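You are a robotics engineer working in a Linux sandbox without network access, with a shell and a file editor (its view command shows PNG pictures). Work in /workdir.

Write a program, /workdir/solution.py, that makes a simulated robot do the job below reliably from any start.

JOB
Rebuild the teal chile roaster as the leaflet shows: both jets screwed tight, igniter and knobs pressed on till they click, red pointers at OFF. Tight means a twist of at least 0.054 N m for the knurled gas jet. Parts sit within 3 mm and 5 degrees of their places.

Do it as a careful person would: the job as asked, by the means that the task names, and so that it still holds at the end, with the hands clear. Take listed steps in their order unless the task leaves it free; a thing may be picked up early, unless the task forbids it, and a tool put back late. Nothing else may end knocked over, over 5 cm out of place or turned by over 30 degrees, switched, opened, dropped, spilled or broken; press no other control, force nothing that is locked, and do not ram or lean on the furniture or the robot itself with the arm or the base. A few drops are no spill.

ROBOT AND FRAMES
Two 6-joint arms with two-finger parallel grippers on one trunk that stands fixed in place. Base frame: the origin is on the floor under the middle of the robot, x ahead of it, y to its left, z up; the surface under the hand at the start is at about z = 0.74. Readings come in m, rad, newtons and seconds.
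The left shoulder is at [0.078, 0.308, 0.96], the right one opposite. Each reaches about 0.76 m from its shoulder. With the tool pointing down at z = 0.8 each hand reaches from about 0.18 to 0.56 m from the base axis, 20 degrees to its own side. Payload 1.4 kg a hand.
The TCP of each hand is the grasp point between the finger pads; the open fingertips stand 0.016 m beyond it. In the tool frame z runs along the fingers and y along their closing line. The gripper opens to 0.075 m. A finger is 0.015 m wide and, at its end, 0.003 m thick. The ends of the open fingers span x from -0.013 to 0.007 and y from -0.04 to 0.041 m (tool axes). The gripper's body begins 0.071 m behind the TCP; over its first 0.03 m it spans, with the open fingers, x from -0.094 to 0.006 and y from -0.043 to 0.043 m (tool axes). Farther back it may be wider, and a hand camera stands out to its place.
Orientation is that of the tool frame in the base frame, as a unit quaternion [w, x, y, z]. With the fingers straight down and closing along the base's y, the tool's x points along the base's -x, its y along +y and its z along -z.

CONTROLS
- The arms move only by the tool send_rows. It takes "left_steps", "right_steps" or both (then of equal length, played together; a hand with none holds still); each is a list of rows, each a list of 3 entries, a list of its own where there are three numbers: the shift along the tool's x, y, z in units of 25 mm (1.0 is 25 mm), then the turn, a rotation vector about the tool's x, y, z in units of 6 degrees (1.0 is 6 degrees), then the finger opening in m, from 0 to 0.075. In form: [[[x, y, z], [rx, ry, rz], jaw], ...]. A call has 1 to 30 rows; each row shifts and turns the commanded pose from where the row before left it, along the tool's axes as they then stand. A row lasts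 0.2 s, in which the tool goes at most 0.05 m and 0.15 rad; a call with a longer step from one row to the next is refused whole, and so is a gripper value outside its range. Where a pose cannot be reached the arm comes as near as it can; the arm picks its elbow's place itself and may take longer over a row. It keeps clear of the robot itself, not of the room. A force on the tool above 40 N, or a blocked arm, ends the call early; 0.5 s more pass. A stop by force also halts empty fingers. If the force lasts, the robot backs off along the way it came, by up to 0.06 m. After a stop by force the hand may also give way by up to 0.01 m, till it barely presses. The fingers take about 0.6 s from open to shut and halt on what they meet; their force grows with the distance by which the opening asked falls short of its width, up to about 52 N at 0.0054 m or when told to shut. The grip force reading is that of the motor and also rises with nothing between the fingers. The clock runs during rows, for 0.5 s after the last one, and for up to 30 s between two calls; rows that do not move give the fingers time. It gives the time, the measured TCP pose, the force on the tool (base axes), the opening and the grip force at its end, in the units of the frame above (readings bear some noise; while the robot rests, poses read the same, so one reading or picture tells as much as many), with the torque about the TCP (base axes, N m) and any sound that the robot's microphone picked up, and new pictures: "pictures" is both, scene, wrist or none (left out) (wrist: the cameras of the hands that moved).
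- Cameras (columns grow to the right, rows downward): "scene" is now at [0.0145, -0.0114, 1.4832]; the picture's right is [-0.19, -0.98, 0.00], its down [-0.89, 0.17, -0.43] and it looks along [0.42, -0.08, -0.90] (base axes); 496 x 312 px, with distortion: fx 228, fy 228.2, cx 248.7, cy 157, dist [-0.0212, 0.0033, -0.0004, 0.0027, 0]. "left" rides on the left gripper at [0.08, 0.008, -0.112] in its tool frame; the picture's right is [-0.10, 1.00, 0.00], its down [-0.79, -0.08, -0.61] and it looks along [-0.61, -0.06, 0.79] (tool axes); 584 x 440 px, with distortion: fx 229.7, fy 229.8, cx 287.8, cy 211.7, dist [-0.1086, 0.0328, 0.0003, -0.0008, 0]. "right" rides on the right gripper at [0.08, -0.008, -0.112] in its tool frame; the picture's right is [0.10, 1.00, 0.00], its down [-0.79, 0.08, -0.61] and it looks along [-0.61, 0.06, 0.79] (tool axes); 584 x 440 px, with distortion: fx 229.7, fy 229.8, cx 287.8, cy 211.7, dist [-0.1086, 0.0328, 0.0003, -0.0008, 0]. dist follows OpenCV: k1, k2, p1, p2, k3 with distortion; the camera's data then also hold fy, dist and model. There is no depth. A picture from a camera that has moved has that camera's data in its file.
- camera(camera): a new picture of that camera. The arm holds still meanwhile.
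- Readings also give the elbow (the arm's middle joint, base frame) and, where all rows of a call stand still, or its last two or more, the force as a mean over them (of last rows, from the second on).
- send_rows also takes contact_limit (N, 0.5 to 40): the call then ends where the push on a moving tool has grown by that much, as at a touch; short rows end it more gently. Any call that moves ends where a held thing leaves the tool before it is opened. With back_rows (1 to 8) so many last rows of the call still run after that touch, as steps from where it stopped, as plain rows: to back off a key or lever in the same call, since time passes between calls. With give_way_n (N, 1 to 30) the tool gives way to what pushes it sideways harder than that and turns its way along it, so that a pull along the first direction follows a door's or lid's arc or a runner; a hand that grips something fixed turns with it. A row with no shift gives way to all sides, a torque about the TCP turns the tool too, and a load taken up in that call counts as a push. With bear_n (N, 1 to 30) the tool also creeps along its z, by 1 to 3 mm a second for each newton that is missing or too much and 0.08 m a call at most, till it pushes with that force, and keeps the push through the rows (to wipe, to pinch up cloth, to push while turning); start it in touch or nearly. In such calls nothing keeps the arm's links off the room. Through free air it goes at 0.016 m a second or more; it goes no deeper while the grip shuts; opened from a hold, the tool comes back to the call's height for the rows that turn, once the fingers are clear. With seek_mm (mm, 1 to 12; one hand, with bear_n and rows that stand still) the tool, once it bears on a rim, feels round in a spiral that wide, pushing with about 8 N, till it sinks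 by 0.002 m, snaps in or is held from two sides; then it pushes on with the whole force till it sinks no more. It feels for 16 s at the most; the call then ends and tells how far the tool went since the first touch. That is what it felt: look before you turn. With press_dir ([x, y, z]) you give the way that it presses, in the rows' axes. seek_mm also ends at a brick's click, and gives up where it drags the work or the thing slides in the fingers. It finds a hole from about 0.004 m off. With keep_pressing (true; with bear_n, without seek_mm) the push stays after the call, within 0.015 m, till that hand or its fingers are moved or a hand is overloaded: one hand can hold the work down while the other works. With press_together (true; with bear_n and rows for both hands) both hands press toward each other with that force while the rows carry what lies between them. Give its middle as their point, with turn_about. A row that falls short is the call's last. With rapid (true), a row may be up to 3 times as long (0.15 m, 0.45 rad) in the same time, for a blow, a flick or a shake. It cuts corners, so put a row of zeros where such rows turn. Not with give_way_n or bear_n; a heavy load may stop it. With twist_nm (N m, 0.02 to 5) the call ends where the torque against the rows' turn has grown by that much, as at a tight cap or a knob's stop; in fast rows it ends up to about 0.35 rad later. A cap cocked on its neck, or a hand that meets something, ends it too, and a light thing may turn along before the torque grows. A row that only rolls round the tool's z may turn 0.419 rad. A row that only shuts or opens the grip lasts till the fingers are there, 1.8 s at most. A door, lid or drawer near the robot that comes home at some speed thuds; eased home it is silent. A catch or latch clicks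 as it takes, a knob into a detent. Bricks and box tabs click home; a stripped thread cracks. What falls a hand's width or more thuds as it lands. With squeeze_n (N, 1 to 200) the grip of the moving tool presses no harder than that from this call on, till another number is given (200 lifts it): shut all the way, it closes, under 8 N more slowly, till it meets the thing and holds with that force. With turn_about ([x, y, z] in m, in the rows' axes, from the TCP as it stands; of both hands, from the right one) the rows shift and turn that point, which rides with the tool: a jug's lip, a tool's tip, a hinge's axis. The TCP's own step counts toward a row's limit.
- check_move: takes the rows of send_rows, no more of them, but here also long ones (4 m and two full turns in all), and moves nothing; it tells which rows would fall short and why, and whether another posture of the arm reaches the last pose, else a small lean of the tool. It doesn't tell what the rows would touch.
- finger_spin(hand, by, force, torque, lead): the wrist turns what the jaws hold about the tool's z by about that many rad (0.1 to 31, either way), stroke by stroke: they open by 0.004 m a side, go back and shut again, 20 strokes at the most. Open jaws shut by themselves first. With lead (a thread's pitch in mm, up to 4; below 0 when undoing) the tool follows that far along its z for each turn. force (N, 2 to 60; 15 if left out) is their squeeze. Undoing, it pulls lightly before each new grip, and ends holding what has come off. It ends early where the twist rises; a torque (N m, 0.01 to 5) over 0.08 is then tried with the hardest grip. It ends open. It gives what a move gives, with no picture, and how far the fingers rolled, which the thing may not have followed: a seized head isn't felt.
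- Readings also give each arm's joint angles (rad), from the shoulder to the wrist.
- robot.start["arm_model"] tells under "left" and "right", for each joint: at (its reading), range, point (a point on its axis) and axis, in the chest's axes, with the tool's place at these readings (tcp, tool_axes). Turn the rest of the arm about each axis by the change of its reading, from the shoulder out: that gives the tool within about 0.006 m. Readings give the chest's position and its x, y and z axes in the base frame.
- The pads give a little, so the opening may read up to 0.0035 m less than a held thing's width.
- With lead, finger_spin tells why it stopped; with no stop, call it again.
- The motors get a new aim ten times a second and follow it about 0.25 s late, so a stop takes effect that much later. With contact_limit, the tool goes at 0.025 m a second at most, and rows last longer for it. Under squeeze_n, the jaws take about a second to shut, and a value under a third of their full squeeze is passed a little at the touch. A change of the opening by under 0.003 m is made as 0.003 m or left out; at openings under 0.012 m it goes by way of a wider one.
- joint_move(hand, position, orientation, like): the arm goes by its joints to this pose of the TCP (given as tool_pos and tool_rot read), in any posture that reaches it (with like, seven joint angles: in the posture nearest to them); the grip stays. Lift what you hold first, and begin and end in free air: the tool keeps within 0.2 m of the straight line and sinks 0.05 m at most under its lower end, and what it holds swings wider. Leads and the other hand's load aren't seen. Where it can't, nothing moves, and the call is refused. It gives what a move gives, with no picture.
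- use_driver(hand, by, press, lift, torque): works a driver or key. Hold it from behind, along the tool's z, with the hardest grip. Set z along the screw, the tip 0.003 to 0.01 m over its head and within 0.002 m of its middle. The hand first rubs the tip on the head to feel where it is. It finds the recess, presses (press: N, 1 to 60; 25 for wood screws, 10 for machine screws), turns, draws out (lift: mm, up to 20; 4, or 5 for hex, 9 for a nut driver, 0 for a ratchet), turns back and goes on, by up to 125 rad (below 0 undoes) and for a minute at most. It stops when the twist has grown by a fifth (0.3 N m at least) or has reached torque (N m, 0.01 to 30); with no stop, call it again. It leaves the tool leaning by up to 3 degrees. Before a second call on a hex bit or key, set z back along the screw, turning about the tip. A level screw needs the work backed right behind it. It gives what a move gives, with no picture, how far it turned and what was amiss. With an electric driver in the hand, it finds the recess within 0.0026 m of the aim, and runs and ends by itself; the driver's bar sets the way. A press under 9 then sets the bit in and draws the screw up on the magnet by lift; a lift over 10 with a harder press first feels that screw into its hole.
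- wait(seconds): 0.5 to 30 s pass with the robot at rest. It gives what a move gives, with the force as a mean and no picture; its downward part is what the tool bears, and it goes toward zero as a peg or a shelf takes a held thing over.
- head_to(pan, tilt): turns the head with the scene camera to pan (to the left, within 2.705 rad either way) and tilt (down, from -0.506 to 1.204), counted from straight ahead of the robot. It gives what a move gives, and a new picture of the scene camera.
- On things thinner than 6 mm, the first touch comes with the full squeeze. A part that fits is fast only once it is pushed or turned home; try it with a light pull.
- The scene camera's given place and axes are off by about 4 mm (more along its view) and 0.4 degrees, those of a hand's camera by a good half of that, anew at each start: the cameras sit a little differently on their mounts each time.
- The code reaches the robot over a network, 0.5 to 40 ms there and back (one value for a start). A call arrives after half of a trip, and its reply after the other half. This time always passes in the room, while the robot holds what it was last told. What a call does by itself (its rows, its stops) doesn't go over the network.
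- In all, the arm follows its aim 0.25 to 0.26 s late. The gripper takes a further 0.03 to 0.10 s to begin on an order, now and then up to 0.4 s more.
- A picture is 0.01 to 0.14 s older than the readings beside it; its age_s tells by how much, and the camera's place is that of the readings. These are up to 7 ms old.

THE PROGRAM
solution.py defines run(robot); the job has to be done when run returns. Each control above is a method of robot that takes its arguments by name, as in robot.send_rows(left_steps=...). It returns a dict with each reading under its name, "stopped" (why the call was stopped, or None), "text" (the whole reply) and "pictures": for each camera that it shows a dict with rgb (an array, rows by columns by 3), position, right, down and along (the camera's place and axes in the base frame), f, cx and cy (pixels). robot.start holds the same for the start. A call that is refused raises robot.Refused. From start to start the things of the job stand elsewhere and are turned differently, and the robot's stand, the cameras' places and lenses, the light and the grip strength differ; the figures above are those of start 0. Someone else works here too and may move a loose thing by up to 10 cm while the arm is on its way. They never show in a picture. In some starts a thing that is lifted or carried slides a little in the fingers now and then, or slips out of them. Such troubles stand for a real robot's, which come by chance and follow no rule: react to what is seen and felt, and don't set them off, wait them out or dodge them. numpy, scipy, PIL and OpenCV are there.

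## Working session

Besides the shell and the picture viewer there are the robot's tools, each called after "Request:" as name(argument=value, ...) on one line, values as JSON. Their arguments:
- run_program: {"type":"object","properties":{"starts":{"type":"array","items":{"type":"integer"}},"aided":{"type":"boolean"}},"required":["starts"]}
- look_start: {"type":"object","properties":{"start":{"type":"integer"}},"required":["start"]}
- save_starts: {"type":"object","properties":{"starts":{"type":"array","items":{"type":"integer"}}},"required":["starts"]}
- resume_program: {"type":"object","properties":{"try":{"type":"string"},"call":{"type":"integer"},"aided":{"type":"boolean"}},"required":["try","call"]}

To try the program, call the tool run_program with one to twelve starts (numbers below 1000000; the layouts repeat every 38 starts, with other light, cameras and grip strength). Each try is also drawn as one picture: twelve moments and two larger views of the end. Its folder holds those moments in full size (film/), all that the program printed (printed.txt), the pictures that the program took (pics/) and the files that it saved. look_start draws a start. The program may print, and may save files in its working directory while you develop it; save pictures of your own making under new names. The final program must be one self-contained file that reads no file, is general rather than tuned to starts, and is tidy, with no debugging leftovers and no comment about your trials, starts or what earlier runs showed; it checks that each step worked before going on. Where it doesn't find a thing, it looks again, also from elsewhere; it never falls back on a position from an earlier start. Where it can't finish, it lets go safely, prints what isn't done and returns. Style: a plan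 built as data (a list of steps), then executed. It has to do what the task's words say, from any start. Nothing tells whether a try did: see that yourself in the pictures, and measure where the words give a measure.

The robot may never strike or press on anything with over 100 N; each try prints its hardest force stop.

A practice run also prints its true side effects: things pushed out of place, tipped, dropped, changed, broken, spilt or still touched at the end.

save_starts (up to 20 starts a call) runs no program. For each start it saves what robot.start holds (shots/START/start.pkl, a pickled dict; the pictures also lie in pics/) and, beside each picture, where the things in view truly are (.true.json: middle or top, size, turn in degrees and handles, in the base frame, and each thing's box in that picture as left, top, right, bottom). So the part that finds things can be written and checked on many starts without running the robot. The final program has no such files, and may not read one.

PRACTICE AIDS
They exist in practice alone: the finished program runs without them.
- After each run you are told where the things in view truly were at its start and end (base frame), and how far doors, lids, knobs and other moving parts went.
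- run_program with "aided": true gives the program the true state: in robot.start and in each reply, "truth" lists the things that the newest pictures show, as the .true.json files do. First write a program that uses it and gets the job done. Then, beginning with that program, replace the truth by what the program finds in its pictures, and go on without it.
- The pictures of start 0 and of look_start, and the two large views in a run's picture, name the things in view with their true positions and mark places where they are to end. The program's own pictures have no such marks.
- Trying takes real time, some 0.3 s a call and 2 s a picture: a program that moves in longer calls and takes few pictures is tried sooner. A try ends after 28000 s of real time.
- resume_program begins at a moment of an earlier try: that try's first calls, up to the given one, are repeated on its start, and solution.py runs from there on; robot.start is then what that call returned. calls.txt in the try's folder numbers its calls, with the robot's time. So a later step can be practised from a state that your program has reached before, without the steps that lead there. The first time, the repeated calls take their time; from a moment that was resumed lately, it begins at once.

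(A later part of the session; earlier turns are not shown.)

```bash
cd /workdir; cat src/70* 
```

```text
# ------------------------------------------------------------------ an arm

TRAVEL_HEIGHT = 845.0    # nothing of the hand or its load goes lower between two places
EASY_BEND = 0.85         # an elbow that is bent less reads badly and may stall
TRUNK = (170, 860)       # the hand is kept ahead of this x or above this z
DITHER = np.outer([1, -0.85, 0.7, -0.55, 0.4, -0.25, 0.1, 0], [12, 16, -16, 16, 16, 16]) / 1000


class Arm:
    """Moves one arm between true poses, through its joint angles."""

    def __init__(self, robot, side, calibration):
        self.robot, self.side, self.calibration = robot, side, calibration
        self.take(robot.start)
        self.mount = inv(forward(side, self.q)[0]) @ camera_pose(robot.start["pictures"][side])
        self.lens_shift = np.zeros(3)
        self.command = self.q     # the joint angles last asked for
        self.bias = np.zeros(6)   # by how much they lead the readings at rest
        self.jaw = 75.0           # the opening asked for
        self.load = None          # the part in the hand
        self.hold = None          # the grip that holds it
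        self.held = np.eye(4)     # its pose in the tool frame
        self.weight = 0.0         # how much of it the arm bears
        self.clicks = 0

    def take(self, reply):
        read = frame(1000 * np.array(reply[self.side + "_tool_pos"]))
        w, x, y, z = reply[self.side + "_tool_rot"]
        read[:3, :3] = Rotation.from_quat([x, y, z, w]).as_matrix()
        self.reply, self.q = reply, inverse(self.side, read)
        self.width = 1000 * reply[self.side + "_width"]

    @property
    def pose(self):
        return self.calibration.pose(self.side, self.q)

    def heading(self, point):
        return np.degrees(np.arctan2(*(point - SHOULDER[self.side])[1::-1]))

    def angles(self, poses, least_bend=LOW[2]):
        return self.calibration.angles(self.side, poses, least_bend)

    def strain(self, poses):
        """A cost for each pose that grows near the arm's limits and is infinite beyond them."""
        q = self.angles(poses, 0.0)
        margin = np.minimum(q - LOW, HIGH - q).min(-1)
        bend = np.minimum(q[..., 2], inverse(self.side, poses)[..., 2])
        room = (carry(poses, HAND_CORNERS)[..., ::2] - TRUNK).max(-1).min(-1)
        cost = (100 * np.maximum(0, 1.05 - bend) ** 2 + 300 * np.maximum(0, 0.22 - margin) ** 2
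                + 0.1 * np.maximum(0, 25 - room) ** 2 + 20 * np.maximum(0, -2.0 - q[..., 1]))
        return np.where((margin > 0.03) & (bend > LOW[2]) & (room > 5), cost, np.inf)

    def aim(self, pose, force=(0, 0, 0), least_bend=LOW[2]):
        """The joint angles to ask for, for the hand to carry its load at a pose and push so."""
        q = np.clip(self.angles(pose, least_bend), LOW, HIGH)
        lift = np.array([0, 0, self.weight])
        wrench = np.r_[lift + force, np.cross(pose[:3, :3] @ self.held[:3, 3], lift)]
        return q + self.bias + forward(self.side, q)[1].T @ wrench / STIFFNESS

    def play(self, path, **options):
        """Send one row for each set of joint angles."""
        for first in range(0, len(path), 30):
            rows, pose = [], forward(self.side, self.command)[0]
            for self.command in np.clip(path[first:first + 30], LOW - 0.03, HIGH + 0.01):
                step = inv(pose) @ forward(self.side, self.command)[0]
                pose = pose @ step
                turn = Rotation.from_matrix(step[:3, :3]).as_rotvec(degrees=True)
                rows.append([(step[:3, 3] / 25).tolist(), (turn / 6).tolist(), self.jaw / 1000])
            self.take(self.robot.send_rows(**{self.side + "_steps": rows}, **options))
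            self.clicks += any(sound in self.reply["text"] for sound in ("snap", "click"))
            if self.reply["stopped"]:
                self.command = self.q
                raise Trouble(f"the {self.side} arm stopped: {self.reply['stopped']}")

    def paced(self, path, pace):
        """Rows through these joint angles at up to so many mm a row, easing in and out."""
        path = np.array([self.command, *path])
        poses = [forward(self.side, q)[0] for q in path]
        steps = np.array([twist(b, a) for a, b in zip(poses, poses[1:])])
        costs = np.max([norm(steps[:, :3]), 320 * norm(steps[:, 3:]),
                        250 * abs(np.diff(path, axis=0)).max(1)], 0) / pace
        marks = np.r_[0, np.cumsum(costs + 1e-6)]
        count = int(np.ceil(marks[-1])) + 2
        speeds = np.minimum(1, np.minimum(np.arange(count), np.arange(count)[::-1]) * 0.4 + 0.3)
        times = np.cumsum(speeds) / speeds.sum() * marks[-1]
        return np.transpose([np.interp(times, marks, joint) for joint in path.T])

    def follow(self, path, pace=40.0):
        self.play(self.paced(path, pace))

    def straight(self, start, end):
        """Joint angles along a line. Where it rises, the elbow is not stretched further."""
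        lower = min(start, end, key=lambda pose: pose[2, 3])
        upright = norm(twist(end, start)[:2]) < 3
        least_bend = min(EASY_BEND, self.angles(lower)[2] - 0.15) if upright else 0
        step = twist(end, start)
        count = int(max(norm(step[:3]) / 15, norm(step[3:]) / 0.06)) + 1
        return [self.aim(nudge(start, step * k / count), least_bend=max(LOW[2], least_bend))
                for k in range(1, count + 1)]

    def line(self, pose, pace=25.0):
        self.follow(self.straight(self.pose, pose), pace)

    def outline(self):
        """Points on the hand and its load, in the tool frame."""
        load = [carry(self.held, self.load.kind.surface)] if self.load else []
        return np.vstack([*hand_points(round(self.width)), *load])

    def travel(self, pose, relief):
        """Go straight up, across above everything on the way, and straight down to the pose."""
        points, floor = self.outline(), TRAVEL_HEIGHT

        def aloft(T):
            return raised(T, max(0, floor - carry(T, points)[:, 2].min()))

        def eased(T):
            return self.calibration.pose(self.side, self.angles(aloft(T), EASY_BEND))

        for floor in np.arange(floor, 1000, 12):
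            q0, q1 = self.angles(eased(self.pose)), self.angles(eased(pose))
            across = np.array([eased(self.calibration.pose(self.side, q))
                               for q in np.linspace(q0, q1, int(abs(q1 - q0).max() / 0.05) + 2)])
            if relief.clearance(across, points, 22).min() > 20:
                break
        self.follow(self.straight(self.pose, aloft(self.pose)) + [self.aim(T) for T in across]
                    + self.straight(aloft(pose), pose))

    def settle(self, pose, within=0.6, tries=4, point=(0, 0, 0)):
        """Shake the joints' friction off and correct until a point of the hand is in place."""
        for k in range(tries):
            self.play(self.aim(pose) + DITHER if k else
                      [*self.paced([self.aim(pose)], 20)[:-1], *self.aim(pose) + DITHER])
            lag = np.clip(self.angles(pose), LOW, HIGH) - self.q
            self.bias = np.clip(self.bias + (0.5 if k else 0.8) * lag, -0.08, 0.08)
            error = carry(pose, point) - carry(self.pose, point)
            if norm(error[:2]) < within and abs(error[2]) < 2 * within:
                break

    def relax(self):
        """Stop pushing and carrying, so that the arm does not spring when it lets go."""
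        self.weight = 0.0
        self.follow([self.q + self.bias], 20)

    def grip(self, opening, **options):
        self.jaw = float(np.clip(opening, 0, 75))
        self.play([self.command], **options)

    def shoot(self, bodies):
        picture = self.robot.camera(camera=self.side)["pictures"][self.side]
        self.q = inverse(self.side, camera_pose(picture) @ inv(self.mount))
        self.calibration.moved_to(self.side, self.q)
        shot = Shot(picture, None)
        self.locate(shot, bodies)
        return shot

    def locate(self, shot, bodies):
        """Give a shot the camera's pose and the bodies in view, as they are known by now."""
        hand = self.pose
        shot.pose = hand @ frame(self.lens_shift) @ self.mount
        shot.bodies = [(hand_shape(round(self.width)), hand), *bodies]

    def spread_at(self, point):
        """The covariance with which the camera tells the pose of a thing at this point."""
        return self.calibration.spread(self.calibration.sensitivity(self.side, self.q, point))
```

```bash
cd /workdir; cat src/80*
```

```text
# --------------------------------------------------------------- the bench

TABLE_PLACES = grid((490, 0), (330, 570), 3).reshape(-1, 3)
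VIEW_ATTITUDES = np.array([hand_pose((0, 0, 0), yaw, lean) @ at(0, 0, 0, roll)
                           for yaw in range(-75, 76, 25) for lean in range(0, 61, 5)
                           for roll in range(-90, 91, 30)])


class Bench:
    """Both arms, and what their cameras have told about the things on the table."""

    def __init__(self, robot):
        self.robot, self.calibration = robot, Calibration()
        self.arms = [Arm(robot, side, self.calibration) for side in SHOULDER]
        self.loose = []     # parts that lie about
        self.fitted = []    # steps whose parts sit on their seats
        self.last_place = {}    # where each kind of part was last known to be
        self.surveyed = False    # whether the roaster has been looked for since it was last seen

    @property
    def roaster(self):
        return self.calibration.place(ROASTER)

    @property
    def carrier(self):
        """The arm that holds a part, if any does."""
        return next((arm for arm in self.arms if arm.load), None)

    def fixtures(self, without=None):
        return ([(landmark.shape, self.calibration.place(landmark)) for landmark in LANDMARKS]
                + [(step.kind.shape, self.roaster @ step.seat) for step in self.fitted
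                   if step is not without])

    def bodies(self, without=None):
        poses = {part: part.pose for part in self.loose}
        poses.update({arm.load: arm.pose @ arm.held for arm in self.arms if arm.load})
        return self.fixtures(without) + [(part.kind.shape, pose) for part, pose in poses.items()
                                         if part is not without]

    def relief(self, without=None):
        return Relief([*self.bodies(without), (KEEP_OUT, self.calibration.place(BOARD))])

    def free_seats(self, kind):
        return [self.roaster @ step.seat for step in PLAN
                if step.kind is kind and step not in self.fitted]

    def homes(self, kind):
        return [self.calibration.place(STAND) @ home for home in kind.homes]

    def other(self, arm):
        return self.arms[arm is self.arms[0]]

    def nearer_arm(self, point):
        return min(self.arms, key=lambda arm: norm(point - SHOULDER[arm.side]))

    # Moving the cameras

    def park(self, arm):
        sign = np.sign(SHOULDER[arm.side][1])
        pose = hand_pose((250, 450 * sign, 960), 40 * sign, 10)
        if norm(arm.pose[:3, 3] - pose[:3, 3]) > 60:
            arm.travel(pose, self.relief(without=arm.load))

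    def move(self, arm, pose):
        """Bring an arm to a pose. The other one makes way, unless it holds something to be seen."""
        if not self.other(arm).load:
            self.park(self.other(arm))
        arm.travel(pose, self.relief(without=arm.load))

    def viewpoint(self, arm, point, distance, direction):
        """A pose from which the hand camera sees a point past the fingers, about so."""
        attitudes = at(0, 0, 0, arm.heading(point)) @ VIEW_ATTITUDES
        sights = attitudes[:, :3, :3] @ (-0.27, 0, 0.96)
        slant = np.degrees(np.arccos(np.clip(sights @ direction / norm(direction), -1, 1)))
        relief, points, options = self.relief(without=arm.load), arm.outline(), []
        for back in (0, 30, 60, 120):
            poses = attitudes.copy()
            poses[:, :3, 3] = point - (distance + back) * sights - poses[:, :3, :3] @ arm.mount[:3, 3]
            cost = slant + 0.15 * back + 3 * arm.strain(poses) + 3 * norm(arm.angles(poses) - arm.q)
            cost[relief.clearance(poses, points, 22) < 20] = np.inf
            options.append((cost.min(), poses[cost.argmin()]))
        cost, pose = min(options, key=lambda option: option[0])
        if cost == np.inf:
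            raise Unseen("no view of the place can be reached")
        return pose

    def look(self, arm, point, distance, direction=(0, 0, -1)):
        if not arm.load:
            arm.jaw = 75.0
        self.move(arm, self.viewpoint(arm, point, distance, np.array(direction)))
        arm.play([arm.command])
        return self.shoot(arm)

    def shoot(self, arm):
        """Take a picture and correct the calibration by the landmarks in it."""
        shot = arm.shoot(self.bodies())
        shot.landmarks = [landmark for landmark in LANDMARKS if self.sight(arm, shot, landmark)]
        self.surveyed &= ROASTER not in shot.landmarks
        return shot

    # Landmarks

    def sight(self, arm, shot, landmark, reach=0):
        """Measure a landmark where it is expected, or up to so far from there."""
        calibration = self.calibration
        calibration.doubt(landmark, 0.15, 0.04)
        expected = calibration.place(landmark)
        H = calibration.sensitivity(arm.side, arm.q, expected[:3, 3], landmark)
        doubt = calibration.spread(H)
        try:
            fits = [fit_edges(shot, landmark, expected, 4 * doubt, (6, 4, 2, 2))]
            if fits[0].score < 0.65:
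                fits += [fit_edges(shot, landmark, expected, 4 * doubt, (16, 12, 8, 6, 4, 2, 2))]
            if reach and fits[-1].score < 0.55:
                fits += [fit_edges(shot, landmark, guess, 4 * doubt + spread(10, 1, 0.2, 3),
                                   (10, 8, 6, 4, 3, 2, 2))
                         for guess in landmark.candidates(shot, expected, reach, reach / 10,
                                                          range(-9, 10, 3), 5)]
        except Unseen:
            return False
        fit = max(fits, key=lambda fit: fit.score)
        seen = twist(fit.pose, expected)
        surprise = seen @ inv(doubt) @ seen
        note("sight " + landmark.name, shot, landmark, fit, seen, surprise)
        if fit.score < 0.42 or fit.count < 60 or (surprise > 30 and fit.score < 0.55):
            return False
        if surprise > 30:
            calibration.doubt(landmark, norm(seen[:2]), abs(np.degrees(seen[5])))
        calibration.update(H, seen, fit.information / (4 if landmark is ROASTER else 16))
        arm.locate(shot, self.bodies())
        return True

    def survey_roaster(self, arm):
        for distance, direction in ((240, (0, 0, -1)), (320, (0, 0, -1)), (220, (1, 0, -2))):
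            shot = self.look(arm, carry(self.roaster, (-30, 0, 0)), distance, direction)
            if ROASTER in shot.landmarks or self.sight(arm, shot, ROASTER, 55):
                self.surveyed = True
                return
        self.find_landmarks()
        raise Trouble("the roaster was not where it had been")

    def find_landmarks(self):
        """Find the roaster, the board and the stand with the head's camera."""
        for arm in self.arms:
            self.park(arm)
        missing = list(LANDMARKS)
        for pan, tilt in ((0, 0.95), (0.35, 0.85), (-0.35, 0.85)):
            picture = self.robot.head_to(pan=pan, tilt=tilt)["pictures"]["scene"]
            shot = Shot(picture, camera_pose(picture))
            for landmark in list(missing):
                fit = overview(shot, landmark)
                note("overview " + landmark.name, shot, landmark, fit)
                if fit.score > 0.35:
                    self.calibration.put(landmark, fit.pose, 8, 1.5)
                    missing.remove(landmark)
            if not missing:
                return
        raise Trouble(f"the {missing[0].name} is not in sight")

    def place_lens(self, arm):
        """Measure where the hand camera sits, by its own fingers over the bare table."""
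        sign = np.sign(SHOULDER[arm.side][1])
        for y in (300, 360, 240):
            self.move(arm, hand_pose((260, y * sign, 910), -90 * sign))
            shot, hand = arm.shoot([]), arm.pose
            fit = fit_edges(shot, Fingers(arm.width), hand, spread(3, 3, 0.01, 0.01), (10, 6, 4, 2, 2))
            note("fingers", shot, None, fit, (inv(fit.pose) @ hand)[:3, 3])
            if fit.score > 0.55:
                arm.lens_shift += (inv(fit.pose) @ hand)[:3, 3]
                return
        raise Trouble(f"the {arm.side} fingers can't be made out")

    # Parts

    def rest(self, kind, pose):
        """The pose in which a part would lie about here, and whether it would lie level."""
        seats = [seat for seat in self.free_seats(kind) if abs(seat[2, 3] - pose[2, 3]) < 3]
        for home in self.homes(kind) + seats:
            if norm(home[:2, 3] - pose[:2, 3]) < 6 and pose[2, 2] > 0.98:
                return at(*pose[:2, 3], home[2, 3], yaw_of(pose)), True
        if (rest := kind.rest_like(pose)) is not None:
            ground, placed, under = Relief(self.fixtures()), pose @ inv(rest), carry(rest, kind.surface)
            high = ground.height(carry(placed, under[under[:, 2] < 2])).max()
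            if abs(high - placed[2, 3]) < 5 and ground.height(circle(placed[:3, 3], 4, 3)).min() > high - 1:
                return at(*placed[:2, 3], high, yaw_of(placed)) @ rest, True
        return pose, False

    def examine(self, arm, shot, kind, pose):
        """Fit a part to a picture, starting from about this pose."""
        def fit(pose, reaches):
            pose, level = self.rest(kind, pose)
            doubt = spread(6, 0.5, 0.5, 8) if level else spread(6, 3, 8, 8)
            return fit_edges(shot, kind, pose, doubt + arm.spread_at(pose[:3, 3]), reaches)

        return fit(kind.best_turn(shot, fit(pose, (9, 6, 4, 3, 2)).pose)[0], (3, 2, 2))

    def remeasure(self, arm, shot, part):
        """Fit a known part anew, or forget it if the picture does not show it there."""
        fit = best_nearby(lambda pose: self.examine(arm, shot, part.kind, pose), part.pose)
        note("again " + part.kind.name, shot, part.kind, fit)
        if fit.score > 0.45:
            part.pose = self.rest(part.kind, fit.pose)[0]
        else:
            self.forget(part)
        return fit

    def forget(self, part):
        self.loose.remove(part)
        self.last_place[part.kind] = part.pose[:3, 3]

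    def missing(self, kind):
        there = self.loose + self.fitted + [arm.load for arm in self.arms if arm.load]
        return kind.count - sum(thing.kind is kind for thing in there)

    def take_stock(self, arm, shot):
        """Measure the known parts in a picture anew, and look for those that are missing."""
        shot.blank(self.fixtures())
        for part in [part for part in self.loose if part.kind.in_view(shot, part.pose, 20)]:
            self.remeasure(arm, shot, part)
        arm.locate(shot, self.bodies())
        shot.blank(self.bodies())
        for kind in KINDS:
            seats = [seat @ at(0, 0, 0, turn) for seat in self.free_seats(kind) for turn in kind.spare_turns]
            self.admit(arm, shot, kind, self.homes(kind) + seats)
            if self.missing(kind):
                places = self.open_places(shot)
                self.admit(arm, shot, kind, [guess for rest in kind.rests for guess in
                                             kind.guesses(shot, headings(rest, ROUND, 15), places, 4)])

    def open_places(self, shot):
        """Places in a picture where no known part lies."""
        places = TABLE_PLACES.copy()
        places[:, 2] = Relief(self.fixtures()).height(places)
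        places = places[(self.relief().height(places) == places[:, 2]) & (norm(places - shot.eye) < 420)]
        return places[shot.inside(shot.project(places))]

    def admit(self, arm, shot, kind, guesses):
        """Take on the missing parts that a picture shows near these guesses, the clearest first."""
        def evidence(fit):
            return fit.score + kind.likeness(shot, fit.pose)[0]

        fits = [self.examine(arm, shot, kind, kind.best_turn(shot, guess)[0]) for guess in guesses
                if self.missing(kind) and kind.in_view(shot, guess)]
        for fit in sorted(fits, key=evidence, reverse=True):
            note("stock " + kind.name, shot, kind, fit, evidence(fit))
            new = all(norm((part.pose - fit.pose)[:3, 3]) > 10 for part in self.loose if part.kind is kind)
            clear = fit.score > 0.45 and evidence(fit) > kind.enough and kind.best_turn(shot, fit.pose)[1]
            if new and clear and self.missing(kind):
                self.loose.append(Part(kind, self.rest(kind, fit.pose)[0]))
                arm.locate(shot, self.bodies())
                shot.blank([(kind.shape, fit.pose)])

    def survey_parts(self):
        for landmark, x in ((STAND, -20), (STAND, 160), (BOARD, -110), (BOARD, 70)):
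            point = carry(self.calibration.place(landmark), (x, 0, 10))
            arm = self.nearer_arm(point)
            self.take_stock(arm, self.look(arm, point, 260))

    def search(self, kind):
        """The loose parts of a kind. If none is known, look over the table, nearest places first."""
        near = self.last_place.get(kind, self.roaster[:3, 3])
        points = grid((460, 0), (220, 420), (220, 210)).reshape(-1, 3) + (0, 0, TABLE + 20)
        points = [near, *sorted(points, key=lambda point: norm(point - near))]
        while not (parts := [part for part in self.loose if part.kind is kind]):
            if not points:
                raise Trouble(f"no {kind.name} is to be found")
            arm = self.nearer_arm(points[0])
            self.take_stock(arm, self.look(arm, points.pop(0), 260))
        return parts

    def inspect(self, arm, kind, pose):
        """Measure a part on the roaster from two sides. Gives its pose there, if it was seen."""
        doubt, seen = spread(3, 3, 4, 5), False
        for side in (-1, 1):
            middle = carry(self.roaster @ pose, kind.surface.mean(0))
            shot = self.look(arm, middle, 150 + kind.radius, (0.3, 0.8 * side, -1))
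            guess = self.roaster @ pose
            fit = best_nearby(lambda start: fit_edges(shot, kind, guess, doubt, (8, 5, 3, 2, 2), start), guess)
            note("inspect " + kind.name, shot, kind, fit)
            if fit.score > 0.4:
                pose, seen = inv(self.roaster) @ fit.pose, True
                doubt = inv(inv(doubt) + fit.information / 4) + spread(0.4, 0.4, 0.4, 0.4)
        return pose if seen else None


def best_nearby(fit_from, pose):
    """The fit from a pose or, if that one is poor, from a little to the side if that is better."""
    fit = fit_from(pose)
    if fit.score > 0.7:
        return fit
    others = [fit_from(at(*shift, 0) @ pose) for shift in ((5, 0), (-5, 0), (0, 5), (0, -5))]
    return max([fit, *others], key=lambda other: other.score + 0.05 * (other is fit))


def overview(shot, landmark):
    """The best fit of a landmark anywhere in a picture of the whole table."""
    fits = [Fit(None, 0.0, 0, None)]
    for yaw in (0, 180) if landmark is ROASTER else (0,):
        middle = at(520, 0, landmark.level, yaw)
        for rough in landmark.candidates(shot, middle, (200, 420), 12, (-5, 5), 2):
            fits += [fit_edges(shot, landmark, guess, spread(10, 2, 0.5, 5), (6, 4, 3, 2, 2))
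                     for guess in landmark.candidates(shot, rough, 16, 4, range(-15, 16, 3), 1)]
    return max(fits, key=lambda fit: fit.score)
```

```bash
cd /workdir; cat src/84*
```

```text
# --------------------------------------------------------- moving the parts

HOPS = [(0, 0), (1, 0), (-1, 0), (0, 1), (0, -1), (0, 0),
        (2, 0), (-2, 0), (1, 1), (-1, -1), (1, -1), (-1, 1), (0, 0)]


def clear_height(grip, grasp, top):
    """By how much the fingers have to rise from a grasp to be clear of what they straddle."""
    return top + 9 - carry(grasp, hand_points(grip.opening)[0])[:, 2].min()


def top_of(kind, pose):
    return carry(pose, kind.surface)[:, 2].max()


def hover(bench, arm, grip, pose):
    """Bring the open hand to rest at a pose above a grasp, and take a picture."""
    arm.jaw = grip.opening
    bench.move(arm, pose)
    arm.settle(pose, tries=1)
    return bench.shoot(arm)


def reach_down(arm, grasp, height):
    """Bring the open hand down to a grasp from that height."""
    if norm((grasp - arm.pose)[:2, 3]) > 2:
        arm.settle(raised(grasp, height), 1.5, 2, PADS[:3, 3])
    arm.line(grasp)
    arm.settle(grasp, 0.8, 3, PADS[:3, 3])
    note("reached", twist(arm.pose, grasp))
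    if arm.pose[2, 3] > grasp[2, 3] + 4:
        raise Trouble("something is in the fingers' way")


def close_on(arm, grip, grasp, height):
    """Go down to a grasp and take hold. Gives the pose of the still open hand."""
    reach_down(arm, grasp, height)
    reached = arm.pose
    arm.grip(0, squeeze_n=grip.squeeze)
    note("gripped", arm.width, grip.width, twist(arm.pose, grasp))
    if not grip.fits(arm.width):
        raise Trouble("the fingers did not close on the part")
    return reached


def let_go(arm, grip, height):
    arm.relax()
    arm.grip(grip.opening)
    arm.load = None
    arm.line(raised(arm.pose, height))


def approach(bench, arm, part, grip, grasp):
    """Measure a part anew from above a grasp on it. Gives the hand's pose for it and the height."""
    planned = part.pose @ grasp
    height = clear_height(grip, planned, top_of(part.kind, part.pose))
    pose = bench.remeasure(arm, hover(bench, arm, grip, raised(planned, height)), part).pose @ grasp
    moved = twist(pose, planned)
    if part not in bench.loose or norm(moved[:3]) > 12 or norm(moved[3:]) > 0.25:
        raise Trouble(f"the {part.kind.name} is not where it was")
    return pose, height


def pick(bench, route):
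    arm, part, grip = route.arm, route.part, route.grip
    grasp, height = approach(bench, arm, part, grip, route.grasp)
    reached = close_on(arm, grip, grasp, height)
    # The fingers square the part up between them, but not along their faces.
    offset = twist(inv(reached @ PADS) @ grasp @ PADS, np.eye(4)) * (1, 0, 1, 0, 1, 0)
    bench.forget(part)
    arm.load, arm.hold, arm.weight = part, grip, part.kind.weight
    arm.held = PADS @ nudge(np.eye(4), offset) @ inv(route.grasp @ PADS)
    arm.line(raised(arm.pose, part.kind.lift + 10))


def rake(bench, part):
    """Roll a lying part out into the open, with one fingertip behind it and the other ahead."""
    cost, arm, start, pull = plan_rake(bench, part)
    note("rake", cost, start, pull)
    if cost > 2 * HOPELESS:
        bench.forget(part)
        raise Trouble(f"no finger gets behind the {part.kind.name}")
    start, height = approach(bench, arm, part, RAKE, inv(part.pose) @ start)
    reach_down(arm, start, height)
    arm.line(pull @ start, 4)
    arm.settle(pull @ start, tries=1)
    part.pose = pull @ part.pose
    arm.line(raised(arm.pose, height + 10))
    bench.remeasure(arm, bench.shoot(arm), part)


def fetch(bench, step):
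    """Take up the part for a step that is easiest to bring to its seat, or first set it free."""
    route = min((Route(bench, part, step) for part in bench.search(step.kind)),
                key=lambda route: route.cost)
    note("route", route.cost, route.arm.side, route.part.pose, route.part.pose @ route.grasp)
    if route.cost > CRAMPED and tilt_of(route.part.pose) > 80:
        rake(bench, route.part)
    elif route.cost < HOPELESS:
        pick(bench, route)
    else:
        bench.forget(route.part)
        raise Trouble(f"the {step.kind.name} lies where no hand can take it")


def measure_load(arm, shot):
    """Fit the part in the hand, which may have slid between the pads."""
    if not arm.hold.fits(arm.width):
        raise Trouble(f"the {arm.load.kind.name} is no longer in the hand")
    hand, kind = arm.pose, arm.load.kind
    lever = np.eye(6)
    lever[:3, 3:] = np.cross(np.eye(3), (arm.held - PADS)[:3, 3]).T
    lever = np.kron(np.eye(2), hand[:3, :3]) @ lever
    doubt = lever @ np.diag(np.r_[2, 0.7, 1.2, np.radians([1.5, 3, 2])] ** 2) @ lever.T
    guess = hand @ arm.held
    fit = best_nearby(lambda start: fit_edges(shot, kind, guess, doubt, (9, 6, 4, 3, 2, 2), start), guess)
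    note("load " + kind.name, shot, kind, fit, twist(inv(hand) @ fit.pose, arm.held))
    if fit.score > 0.4:
        arm.held = inv(hand) @ fit.pose


def watch_load(bench, arm):
    """Measure the screen with the other hand's camera, since its own hand hides most of it."""
    watcher, guess = bench.other(arm), arm.pose @ arm.held
    side = np.sign(SHOULDER[watcher.side][1])
    if (guess - arm.pose)[1, 3] * side > 50:
        shot = bench.look(watcher, guess[:3, 3], 270, (0.3, -0.8 * side, -1))
        fit = best_nearby(lambda start: fit_edges(shot, SCREEN, guess, spread(4, 6, 4, 2),
                                                  (12, 9, 6, 4, 3, 2, 2), start), guess)
        note("load watched roasting screen", shot, SCREEN, fit, twist(fit.pose, guess))
        if fit.score > 0.4 and ROASTER in shot.landmarks:
            arm.held = inv(arm.pose) @ fit.pose


def lower(arm, pose):
    """Shake the load down while it sinks, and lean on it a little. Gives the height where it stays."""
    def height():
        return (arm.pose @ arm.held - pose @ arm.held)[2, 3]

    for push, low in ((0, 2), (2.5, 0)):
        before = np.inf
        while low < height() < before - 1.5:
            before = height()
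            arm.play(arm.aim(raised(pose, max(0, before - 5)), (0, 0, -push)) + 0.6 * DITHER)
        arm.weight = 0.0
    return height()


def put(bench, arm, station):
    """Set the load down at a pose in the roaster's frame. If it rests too high, try around there."""
    def hand(height=0.0, shift=(0, 0)):
        return at(*shift, height) @ bench.roaster @ station @ inv(arm.held)

    part, kind, depths = arm.load, arm.load.kind, []
    on_roaster = station[2, 3] > -20
    aside = kind.aside * (bench.roaster @ station)[:2, 1]
    bench.move(arm, hand(kind.lift + 8, aside))
    for hop in HOPS:
        arm.settle(hand(kind.lift + 8, aside), tries=1)
        shot = bench.shoot(arm)
        measure_load(arm, shot)
        if on_roaster and ROASTER not in shot.landmarks and not bench.surveyed:
            raise Unseen("the roaster is not where it was")
        if on_roaster and kind is SCREEN:
            watch_load(bench, arm)
        ahead = (hand() @ arm.held - shot.pose)[:2, 3]
        shift = kind.play * np.array([ahead, ahead[::-1] * (-1, 1)]).T @ hop / norm(ahead)
        arm.settle(hand(kind.lift, shift), 0.5, 4, arm.held[:3, 3])
        note("poised", bench, arm, station, shift)
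        depths.append(lower(arm, hand(0, shift)))
        note("lowered", bench, arm, station, depths[-1])
        if not on_roaster or depths[-1] < max(0.55 * kind.rim, max(depths) - 0.7 * kind.rim):
            break
        arm.weight = kind.weight
        arm.line(hand(kind.lift + 8, shift))
    else:
        raise Trouble(f"the {kind.name} does not go into its seat")
    part.pose = arm.pose @ arm.held
    let_go(arm, arm.hold, clear_height(arm.hold, arm.pose, top_of(kind, part.pose)))
    bench.loose.append(part)
    return part


def confirm(bench, arm, step, part):
    """Look whether a part sits on its seat, and book it so."""
    pose = bench.inspect(arm, step.kind, inv(bench.roaster) @ part.pose)
    if pose is None:
        bench.forget(part)
        raise Trouble(f"the {step.kind.name} is not on its seat")
    off, turn = (pose - step.seat)[:3, 3], wrap(yaw_of(inv(step.seat) @ pose), step.kind.symmetry)
    note("confirm", off, tilt_of(pose), turn)
    part.pose = bench.roaster @ pose
    if norm(off[:2]) > 2.6 or abs(off[2]) > 3 or tilt_of(pose) > step.kind.lean or (
            abs(turn) > 4.5 and step.kind.symmetry != ROUND):
        raise Trouble(f"the {step.kind.name} does not sit right")
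    bench.loose.remove(part)
    bench.fitted.append(step)


def deliver(bench, step):
    """Bring the part in the hand to its seat, or to where a hand can take it better."""
    arm = bench.carrier
    route = Route(bench, arm.load, step)
    note("station", route.cost, route.final, route.station)
    station = route.station if route.cost < 2 * HOPELESS else arm.load.pose
    part = put(bench, arm, inv(bench.roaster) @ station)
    if route.final and station is route.station:
        confirm(bench, arm, step, part)
    else:
        part.pose = bench.rest(part.kind, part.pose)[0]


# ----------------------------------------------------- fastening the parts

SWING = 109.0    # degrees that the wrist rolls to either side


def take_seated(bench, arm, grip, grasp, top):
    """Take hold of something on the roaster, by a grasp and below a top in the roaster's frame."""
    height = clear_height(grip, grasp, top)
    shot = hover(bench, arm, grip, raised(bench.roaster @ grasp, height))
    if ROASTER not in shot.landmarks and not bench.surveyed:
        raise Unseen("the roaster is not where it was")
    close_on(arm, grip, bench.roaster @ grasp, height)
    return height


def screw(bench, step):
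    """Screw a jet down in strokes of the wrist, until it holds against three fresh grips running."""
    def grasp(yaw):
        point = carry(bench.roaster @ step.seat, (0, 0, max(0.5, 3 - turned / 360)))
        return pinch(point, arm.heading(point) + yaw)

    def roll(start, angle):
        """Turn clockwise. Gives the twist in N m, as the motor and the joint's lag tell it."""
        arm.play([arm.aim(grasp(yaw)) for yaw in np.linspace(start, start - angle, angle // 8 + 2)[1:]])
        lag = (arm.command - arm.bias - arm.q)[5]
        return (arm.reply[arm.side + "_torque"][2] + lag * STIFFNESS[5] / 1000) / 2

    def regrip(yaw):
        """Open, roll back if the wrist is near its limit, and close again."""
        arm.relax()
        arm.grip(grip.opening)
        if yaw < 31 - SWING:
            arm.follow([arm.aim(grasp(back)) for back in np.linspace(yaw, SWING, 20)], 46)
            yaw = SWING
        arm.settle(grasp(yaw), 1.2, 2)
        arm.grip(0, squeeze_n=grip.squeeze)
        if not grip.fits(arm.width):
            raise Trouble("the fingers did not close on the jet")
        return yaw

    grip, turned, holds, last_hold = Grip(None, 13.7, 23, 30), 0, 0, 0
    arm = bench.nearer_arm(carry(bench.roaster, step.seat[:3, 3]))
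    take_seated(bench, arm, grip, inv(bench.roaster) @ grasp(-20), top_of(JET, step.seat))
    arm.grip(grip.opening)
    idle, yaw = np.mean([roll(start, 20) for start in (-20, -40, -60)]), -80
    while holds < 3:
        if turned > 1700:
            raise Trouble("the jet does not get tight")
        if yaw < 31 - SWING or (holds and last_hold == turned):
            yaw = regrip(yaw)
        angle = 31 if 45 < turned < 1000 and not holds else 8
        effort = roll(yaw, angle) - idle
        yaw, turned = yaw - angle, turned + angle
        if effort > 0.1:
            holds, last_hold = holds + 1, turned
        elif turned > last_hold + 32:
            holds = 0
        note("screw", turned, effort, idle, arm.width, twist(arm.pose, grasp(yaw)))
    let_go(arm, grip, 25)


def press(bench, step):
    """Push a part home, harder and harder until it clicks."""
    grip, relief = step.kind.grips[-1], bench.relief(without=step)
    grasps = (step.seat @ step.kind.turns[:, None] @ grip.poses).reshape(-1, 4, 4)
    costs = np.array([hand_costs(arm, bench.roaster @ grasps, grip.opening, relief) for arm in bench.arms])
    side, best = np.unravel_index(costs.argmin(), costs.shape)
    arm = bench.arms[side]
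    note("press", costs.min(), arm.side, bench.roaster @ grasps[best])
    height = take_seated(bench, arm, grip, grasps[best], top_of(step.kind, step.seat))
    pose, clicks = arm.pose, arm.clicks
    for force in range(8, 37, 4):
        arm.follow([arm.aim(pose, (0, 0, -force))], 15)
        arm.play([arm.command] * 2)
        note("push", force, twist(arm.pose, pose), arm.clicks - clicks)
        if arm.clicks > clicks:
            return let_go(arm, grip, height)
    raise Trouble(f"the {step.kind.name} does not click")


# ------------------------------------------------------ sliding the roaster

STRETCH = 12.0    # by so much the arm gives before the roaster follows


def drag(arm, shift):
    """Pull what the hand holds along the table, building up the force that it takes."""
    goal, force = frame(shift) @ arm.pose, 9.0
    for _ in range(14):
        left = (goal - arm.pose)[:3, 3] * (1, 1, 0)
        if left @ shift < 8 * norm(shift):
            break
        way = left / norm(left)
        pose = frame(-way * max(0, norm(left) - 20)) @ goal
        arm.follow([arm.aim(pose, way * force + (0, 0, 6))], 15)
        force = np.clip(force + 0.15 * (pose - arm.pose)[:3, 3] @ way, 0, 17)
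    note("drag", arm.pose, twist(arm.pose, goal), force, arm.width)


def towing_grasp(bench, arm):
    """A grasp on the fitting that is nearest to the robot on the roaster's middle line."""
    yaw, sign = yaw_of(bench.roaster), -np.sign(SHOULDER[arm.side][1])
    if abs(yaw) < 90:
        point, yaw, grip = (*SOCKET, 1.0), 45 * sign, Grip(None, 18.8, 33)
    else:
        point, yaw, grip = (42.6, 0, 0.5), wrap(yaw + 180) + 90 * sign, Grip(None, 4.8, 19)
    grasps = pinches(carry(bench.roaster, point), [yaw], range(0, 50, 3))
    cost = arm.strain(grasps) + arm.strain(raised(grasps, 20)) + 0.5 * tilt_of(grasps)
    if cost.min() == np.inf:
        raise Trouble("the roaster is out of reach")
    return grip, inv(bench.roaster) @ grasps[cost.argmin()]


def bring_roaster(bench):
    """Slide the roaster straight in, to where upright hands can work on it."""
    arm = bench.nearer_arm(bench.roaster[:3, 3])
    lane = carry(bench.roaster, (-32, 0, 0))[1]
    goal = 345 if abs(yaw_of(bench.roaster)) < 90 else 320
    for _ in range(6):
        if bench.roaster[0, 3] < goal + 18:
            return
        grip, grasp = towing_grasp(bench, arm)
        take_seated(bench, arm, grip, grasp, 9)
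        start = arm.pose
        try:
            drag(arm, np.array([max(-100, goal - bench.roaster[0, 3]) - STRETCH,
                                np.clip(lane - start[1, 3], -10, 10), 0]))
            arm.relax()
        finally:
            bench.calibration.put(ROASTER, frame((arm.pose - start)[:3, 3]) @ bench.roaster, 6, 3)
        let_go(arm, grip, 35)
        if ROASTER not in bench.shoot(arm).landmarks:
            bench.survey_roaster(arm)
    raise Trouble("the roaster does not come within reach")
```

```bash
cd /workdir; cat src/82* src/90* src/95*; cat src/54*
```

```text
# ----------------------------------------------------- planning the grasps

EXTRA_MOVE = 25.0    # the cost of setting a part down once more
CRAMPED, HOPELESS = 80.0, 200.0


def hand_costs(arm, poses, opening, relief):
    """What it costs to bring the open hand down to each of these poses."""
    lean = np.degrees(np.arccos(np.clip(-poses[..., 2, 2], -1, 1)))
    gaze = np.degrees(np.arccos(np.clip(poses[..., 2, :3] @ (0.54, 0, -0.84), -1, 1)))
    cost = (arm.strain(poses) + 0.5 * np.minimum(arm.strain(raised(poses, 25)), 100)
            + 0.15 * lean + 0.3 * np.maximum(0, gaze - 80))
    near = (cost < np.inf) & (lean < 74)
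    tips, rest = hand_points(opening)
    for points, margin, room, price in ((tips, 1, 1.5, 100), (tips, 2, 0, 2), (tips, 4, 0, 0.5),
                                        (rest, 4, 3, 30), (rest, 9, 15, 0.5)):
        lack = np.maximum(0, room - relief.clearance(poses[near], points, margin))
        cost[near] += price * np.minimum(lack, 10)
    return np.where(near, cost, np.inf)


class Route:
    """The cheapest way of a part to its seat, if need be with a new grasp on the way."""

    def __init__(self, bench, part, step):
        self.part, self.kind, self.arm = part, part.kind, bench.carrier
        self.relief = bench.relief(without=part)
        self.ways = list(itertools.product(bench.arms, self.kind.grips))
        self.stations = [bench.roaster @ step.seat]
        self.solve()
        if self.cost > EXTRA_MOVE + 10:
            self.stations += self.spare_seats(bench) + self.spare_places(bench)
            self.solve()

    def spare_seats(self, bench):
        others = [other.pose for other in bench.loose if other is not self.part]
        return [seat @ at(0, 0, 0, turn) for seat in bench.free_seats(self.kind)
                if all(norm((seat - pose)[:3, 3]) > 20 for pose in others)
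                for turn in self.kind.spare_turns]

    def spare_places(self, bench):
        """Poses on bare table near the robot."""
        radius, rest = self.kind.radius, self.kind.rest_like(self.part.pose)
        places = grid((380, 0), (160, 420), 20).reshape(-1, 3) + (0, 0, TABLE)
        places = places[(self.relief.height(places, radius + 25) == TABLE) & (places[:, 0] > 180 + radius)]
        if len(places) == 0 or rest is None:
            return []
        crowding = sum(self.relief.height(places, radius + more) > TABLE for more in (50, 80))
        merit = -abs(places[:, 0] - 300) - abs(abs(places[:, 1]) - 200) / 2 - 60 * crowding
        return [frame(places[k]) @ attitude for k in best_apart(places, merit, 120, 5)
                for attitude in headings(rest, self.kind.symmetry, 30)]

    def costs(self, arm, grip, pose, grasps, relief):
        """Rows for the part's equal turns, and columns for the grasps."""
        return grip.risk + hand_costs(arm, pose @ self.kind.turns[:, None] @ grasps, grip.opening, relief)

    def solve(self):
        """Find what it costs to go on from each station, and from that the best next move."""
        tables = [np.array([self.costs(arm, grip, station, grip.poses, self.relief).min(0)
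                            for station in self.stations]) for arm, grip in self.ways]
        onward = np.r_[0, np.full(len(self.stations) - 1, np.inf)]
        for _ in range(4):
            after = [(1.5 * table + onward[:, None]).min(0) for table in tables]
            again = np.min([(table + then).min(1) for table, then in zip(tables, after)], 0)
            onward = np.minimum(onward, again + EXTRA_MOVE)
        if self.arm and self.arm.load:
            self.choose_station(onward)
        else:
            self.choose_grasp(after)

    def choose_grasp(self, after):
        options = []
        for (arm, grip), then in zip(self.ways, after):
            cost = self.costs(arm, grip, self.part.pose, grip.poses, self.relief) + then
            turn, grasp = np.unravel_index(cost.argmin(), cost.shape)
            options.append((cost.min(), arm, grip, self.kind.turns[turn] @ grip.poses[grasp]))
        self.cost, self.arm, self.grip, self.grasp = min(options, key=lambda option: option[0])

    def choose_station(self, onward):
        """Where to set the part down as it now sits in the hand, and at which of its equal turns."""
        cost = np.array([self.costs(self.arm, self.arm.hold, station, inv(self.arm.held)[None], self.relief)
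                         for station in self.stations])[..., 0] * 1.5 + onward[:, None]
        station, turn = np.unravel_index(cost.argmin(), cost.shape)
        self.cost, self.final = cost.min(), station == 0
        self.station = self.stations[station] @ self.kind.turns[turn]


RAKE = Grip(np.array([at(-gap, 0, 7) @ frame(w=(0, np.radians(tilt), 0)) @ pinch((9, 0, 0), yaw, lean)
                      for gap in (3, 5, 7) for tilt in (0, 10) for yaw in (90, 270) for lean in (-15, 0, 15, 30)]),
            0, 18)


def plan_rake(bench, part):
    """Cost, arm, first pose and pull of the best way to roll a lying part to where it can be taken."""
    kind, relief, options = part.kind, bench.relief(without=part), []
    middle = carry(part.pose, kind.shape[0].core().mean(0))
    ground = at(*middle[:2], middle[2] - kind.radius, yaw_of(part.pose @ inv(ALONG_X)))
    for arm, heading in itertools.product(bench.arms, (60, 75, 90, 105, 120, 240, 255, 270, 285, 300)):
        way = (ground @ at(0, 0, 0, heading))[:3, 0]
        starts = np.vstack([ground @ at(x, 0, 0, heading) @ RAKE.poses for x in (-6, 0, 6)])
        lead = np.tile(carry(RAKE.poses, PADS[:3, 3][None])[:, 0, 0], 3)
        first = hand_costs(arm, starts, RAKE.opening, relief) + 3 * lead + 0.1 * abs(heading % 180 - 90)
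        worst = 0
        for length in (8, 13, 20, 30, 42) if first.min() < 2 * HOPELESS else ():
            pull = frame(length * way)
            worst = np.maximum(worst, hand_costs(arm, pull @ starts, RAKE.opening, relief))
            cost = first + worst + min(
                hand_costs(arm, pull @ part.pose @ grip.poses, grip.opening, relief).min() for grip in kind.grips)
            options.append((cost.min() - 0.1 * length, arm, starts[cost.argmin()], pull))
    return min(options, key=lambda option: option[0], default=(np.inf, None, None, None))


# ---------------------------------------------------------------- the plan

@dataclass(eq=False)
class Step:
    name: str
    kind: Kind
    seat: np.ndarray
    fasten: object = None


def slot(angle):
    return at(0, 0, 0, angle) @ at(101.65, 0, 1, 180)


PLAN = [
    Step("screw in the left gas jet", JET, at(*STUDS[0], 3), screw),
    Step("screw in the right gas jet", JET, at(*STUDS[1], 3), screw),
    Step("press in the igniter", IGNITER, at(*SOCKET, 2), press),
    Step("set the burner body over the jets", BURNER, at(0, 0, 0)),
    Step("set on the large flame ring", LARGE_RING, at(0, 0, 24)),
    Step("set on the large flame cover", LARGE_COVER, at(0, 0, 32)),
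    Step("set on the small flame ring", SMALL_RING, at(0, 0, 36)),
    Step("set on the small flame cover", SMALL_COVER, at(0, 0, 44)),
    Step("put in the back left pan support", SUPPORT, slot(45)),
    Step("put in the back right pan support", SUPPORT, slot(315)),
    Step("put in the front left pan support", SUPPORT, slot(135)),
    Step("put in the front right pan support", SUPPORT, slot(225)),
    Step("press on the left knob", KNOB, at(*STEMS[0], 3), press),
    Step("press on the right knob", KNOB, at(*STEMS[1], 3), press),
    Step("lay the screen on the supports", SCREEN, at(0, 0, 70.5, -90)),
]


# ---------------------------------------------------------- doing the plan

PATIENCE = 8    # troubles that one piece of work may meet


def get_bearings(bench):
    bench.find_landmarks()
    for arm in bench.arms:
        bench.place_lens(arm)
        bench.survey_roaster(arm)


def seat_part(bench, step):
    for _ in range(12):
        (deliver if bench.carrier else fetch)(bench, step)
        if step in bench.fitted:
            return
    raise Trouble(f"the {step.kind.name} does not get nearer to its seat")


def recover(bench, trouble):
    """After a trouble: stop pushing, see what the hands still hold, and lift them clear."""
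    for arm in bench.arms:
        arm.bias, arm.command = np.zeros(6), arm.q
        if arm.pose[2, 3] > 930 and not arm.load:
            continue
        arm.play([arm.command] * 3)
        if arm.load and not arm.hold.fits(arm.width):
            bench.last_place[arm.load.kind], arm.load = np.r_[arm.pose[:2, 3], TABLE + 30], None
        arm.weight = arm.load.kind.weight if arm.load else 0.0
        if not arm.load and arm.jaw == 0:
            arm.grip(arm.width + 12)
        arm.line(raised(arm.pose, 30))
    if isinstance(trouble, Unseen):
        bench.survey_roaster(bench.carrier or bench.nearer_arm(bench.roaster[:3, 3]))


def persist(bench, work, *arguments):
    """Do a piece of work, and after a trouble go on with it from where things then stand."""
    trouble = None
    for _ in range(PATIENCE):
        try:
            if trouble:
                recover(bench, trouble)
            return work(bench, *arguments)
        except (Trouble, bench.robot.Refused) as error:
            note("TROUBLE", str(error))
            trouble = error
    raise Trouble(str(trouble))


def stand_back(bench):
    """Put back what a hand still holds, and take both hands out of the way."""
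    if bench.carrier:
        put(bench, bench.carrier, inv(bench.roaster) @ bench.carrier.load.pose)
    for arm in bench.arms:
        bench.park(arm)


def run(robot):
    bench, todo = Bench(robot), list(PLAN)
    try:
        for work in (get_bearings, bring_roaster, Bench.survey_parts):
            persist(bench, work)
        for step in PLAN:
            persist(bench, seat_part, step)
            if step.fasten:
                persist(bench, step.fasten, step)
            todo.remove(step)
    except Trouble as trouble:
        print(f"Stopped, because {trouble}. Not done:", *(step.name for step in todo), sep="\n- ")
    try:
        persist(bench, stand_back)
    except Trouble as trouble:
        print(f"The hands are not out of the way, because {trouble}.")
# --------------------------------------------------------------- the parts
# A part's frame has its origin under its middle, as it sits on the roaster.

ROUND = 15    # a round part is taken to look the same after every turn of so many degrees
ALONG_X = frame(w=(0, np.pi / 2, 0))
LEANS = range(-20, 56, 5)
CLEAR = {BLACK: 0.3, RED: 0.1, WOOD: 0.22}    # the contrast at which a mark is taken to be seen


@dataclass(eq=False)
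class Grip:
    poses: np.ndarray    # of the hand, in the part's frame
    width: float
    opening: int
    squeeze: int = 200
    risk: float = 0.0    # what it costs on top, if the hold is poor

    def fits(self, width):
        return abs(width - self.width) < 3.5


def pinches(point, yaws=(0,), leans=LEANS):
    return np.array([pinch(point, yaw, lean) for yaw in yaws for lean in leans])


def table_pinches(rest, places, yaws, leans, gap=1.7):
    """Grasps on a part that lies so, with the fingertips just off the table."""
    return inv(rest) @ np.vstack([pinches((x, y, gap), yaws, leans) for x, y in places])


def plate(corners):
    """A black piece that stands in the x-z plane."""
    return Hull(BLACK, [(x, y, z) for x, z in corners for y in (-3.65, 3.65)])


def lying(radius, middle):
    return at(-middle, 0, radius) @ ALONG_X


def headings(rest, period, step):
    """The distinct attitudes of a part that rests so and, upright, has this symmetry."""
    return [at(0, 0, 0, yaw) @ rest for yaw in range(0, period if abs(rest[2, 2]) > 0.9 else 360, step)]


@dataclass(eq=False)
class Kind(Model):
    name: str
    shape: list
    grips: list
    lift: float                 # so far above its seat, it is clear of it
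    count: int = 1
    weight: float = 0.0         # N
    symmetry: int = ROUND
    marks: int = 0              # so many of its last solids tell how it is turned
    play: float = 2.0           # so far off its seat, it still goes in
    rim: float = 5.0            # so far above its seat it rests if it does not
    aside: float = 0.0          # so far beside its seat, it stands out against what is below
    enough: float = 1.2         # how much outline and colour together prove it to be there
    rests: tuple = (np.eye(4),)    # the ways in which it lies on flat ground
    homes: tuple = ()           # its places in the stand
    spare_turns: tuple = ()     # turns at which a seat can hold it between two grasps

    def __post_init__(self):
        super().__init__(self.name, self.shape)
        self.turns = np.array([at(0, 0, 0, yaw) for yaw in range(0, 360, self.symmetry)])
        self.surface = points_on(self.shape, 6)
        self.radius = int(norm(self.surface[:, :2]).max())
        self.lean = 2.5 + 150 / norm(self.surface).max()    # so aslant it may seem on its seat

    def best_turn(self, shot, pose):
        """The pose turned about the part's own axis to where its marks stand out, and whether they do."""
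        poses = pose @ np.array([at(0, 0, 0, yaw) for yaw in np.arange(-0.5, 0.5, 1 / 180) * self.symmetry])
        contrast = np.zeros(len(poses))
        for mark in self.shape[len(self.shape) - self.marks:]:
            inside, around = (shot.sample(shot.bands, shot.project(carry(poses, points)))[..., mark.colour]
                              for points in (mark.core(), halo(mark)))
            contrast += np.maximum(0, inside.mean(1) - np.percentile(around, 80, axis=1)) / CLEAR[mark.colour]
        return (poses[contrast.argmax()], True) if contrast.max() > 1 else (pose, not self.marks)

    def rest_like(self, pose):
        """The way of lying that this pose comes close to, if any."""
        return next((rest for rest in self.rests if rest[2, :3] @ pose[2, :3] > 0.87), None)

    def in_view(self, shot, pose, pixels=0):
        """Whether a picture shows most of the part, and at least so large."""
        points = carry(pose, self.surface)
        return (norm(pose[:3, 3] - shot.eye) < 420 and np.ptp(shot.project(points), axis=0).max() > pixels
                and shot.sees(points, self.shape).mean() > 0.62)


@dataclass(eq=False)
class Part:
    kind: Kind
    pose: np.ndarray


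UPRIGHT, ROLLED, FALLEN = np.eye(4), lying(7.3, 6), lying(6, 19)
FLAT = [at(0, 38 * sign, 3.65) @ frame(w=(sign * np.pi / 2, 0, 0)) for sign in (1, -1)]
JET = Kind(
    "gas jet", [Tube(BRASS, 7.6, -0.5, 11.5), Tube(BRASS, 3.1, 11.5, 15.8)],
    [Grip(pinches((0, 0, 3.5)), 13.7, 25, 25),
     Grip(table_pinches(ROLLED, [(0, 0)], (0, 180), range(-30, 56, 5), 3.5), 13.7, 25, 25, risk=20)],
    lift=9, count=2, play=1.5, rests=[UPRIGHT, ROLLED], homes=[at(x, 110, 22) for x in (-23, 23)])
IGNITER = Kind(
    "igniter", [Tube(WHITE, 6.3, 10, 29), Tube(WHITE, 2.9, 29, 31.5), Tube(BRASS, 2.7, 0, 10)],
    [Grip(table_pinches(FALLEN, [(-3, y) for y in (-2, 0, 2)], (75, 90, 105, 255, 270, 285), (0, 20, 40)),
          31.5, 42, 25),
     Grip(table_pinches(FALLEN, [(x, 0) for x in (-5, 0, 6)], (0, 180), range(-30, 56, 5)), 10.6, 19, 40),
     Grip(pinches((0, 0, 14), leans=range(-45, 56, 5)), 10.6, 26, 40)],
    lift=11, play=1.5, rim=6, rests=[UPRIGHT, FALLEN], homes=[at(0, 60, 13)])
BURNER = Kind(
    "burner body", [Tube(METAL, 56.6, 18, 24), Tube(METAL, 49.9, 0, 18), Tube(METAL, 35, 24, 28, 31),
                    Tube(METAL, 14.5, 24, 37), Tube(METAL, 9.5, 37, 43),
                    *(Tube(BLACK, 3.1, 24, 24.3, pose=at(0, y, 0)) for y in (22, -22))],
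    [Grip(pinches((0, 0, 26), range(0, 180, 10)), 28.6, 44),
     Grip(pinches((0, 0, 38.5), range(0, 180, 10), range(60, 80, 4)), 18.5, 36)], lift=20, weight=2.3, symmetry=180, marks=2)
LARGE_RING = Kind(
    "large flame ring", [Tube(BRASS, 56.6, -0.5, 13.5, 37.2)],
    [Grip(pinches((0, 46.6, 5.5), (0, 180)), 19.2, 34)], lift=10, weight=4.0)
LARGE_COVER = Kind(
    "large flame cover", [Tube(BLACK, 60, 7.6, 9.8, 30), Tube(BLACK, 35, 0, 7.6, 32)],
    [Grip(pinches((0, 45, 3), (0, 180)), 30.2, 44)], lift=10, weight=2.5)
SMALL_RING = Kind(
    "small flame ring", [Tube(BRASS, 19.1, 0.4, 15.1, 12.3)],
    [Grip(pinches((0, 0, 4)), 35.8, 46)], lift=12, weight=0.8, rim=6)
SMALL_COVER = Kind(
    "small flame cover", [Tube(BLACK, 22, 8, 12.6), Tube(BLACK, 9.5, 0, 8)],
    [Grip(pinches((0, 0, 3)), 42.6, 56)], lift=11, weight=0.8, rim=6)
SUPPORT = Kind(
    "pan support", [plate([(-11.5, 0), (11.5, 0), (11.5, 69.5), (-11.5, 69.5)]),
                    plate([(11.5, 48), (20.5, 58), (20.5, 69.5), (11.5, 69.5)]),
                    plate([(20.5, 58), (50, 64), (50, 69.5), (20.5, 69.5)]),
                    plate([(-11.5, 69.5), (-4, 69.5), (-4, 77), (-11.5, 77)])],
    [Grip(pinches((0, 0, 24), leans=range(-30, 46, 5)), 7.6, 24),
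     Grip(np.vstack([table_pinches(rest, [(0, 0)], (90, 270), range(-30, 56, 5)) for rest in FLAT]),
          23, 36, risk=20)],
    lift=20, count=4, weight=0.6, symmetry=360, play=1.3, rim=16, aside=17, rests=FLAT,
    homes=[at(0, y, 6) for y in (11, -29, -69, -109)], spare_turns=(0, 180))
KNOB = Kind(
    "gas knob", [Tube(WHITE, 19.8, 0, 13.5), box(WHITE, (-17.7, 17.7), (-5.5, 5.5), (13.5, 27.5)),
                 box(RED, (2.5, 15.5), (-1.5, 1.5), (27.5, 27.8))],
    [Grip(pinches((0, 0, 4), range(0, 360, 15)), 38.6, 54), Grip(pinches((0, 0, 16), (0, 180)), 10.9, 28)],
    lift=18, count=2, weight=0.3, symmetry=360, marks=1, rim=14)
SCREEN = Kind(
    "roasting screen", [Tube(METAL, 100, 0, 7, 93), Tube(WOOD, 9.3, 112, 171, pose=at(0, 0, 26) @ ALONG_X)],
    [Grip(np.array([hand_pose((123, 0, 26), yaw, lean, side) for yaw in (0, 180)
                    for lean in range(-10, 31, 10) for side in range(-45, 46, 9)]), 19.0, 44)],
    lift=14, weight=2.3, symmetry=360, marks=1, rim=40, enough=1.6, spare_turns=(90, 180, 270))
KINDS = (SCREEN, LARGE_COVER, LARGE_RING, BURNER, SUPPORT, SMALL_COVER, KNOB, SMALL_RING, IGNITER, JET)
```

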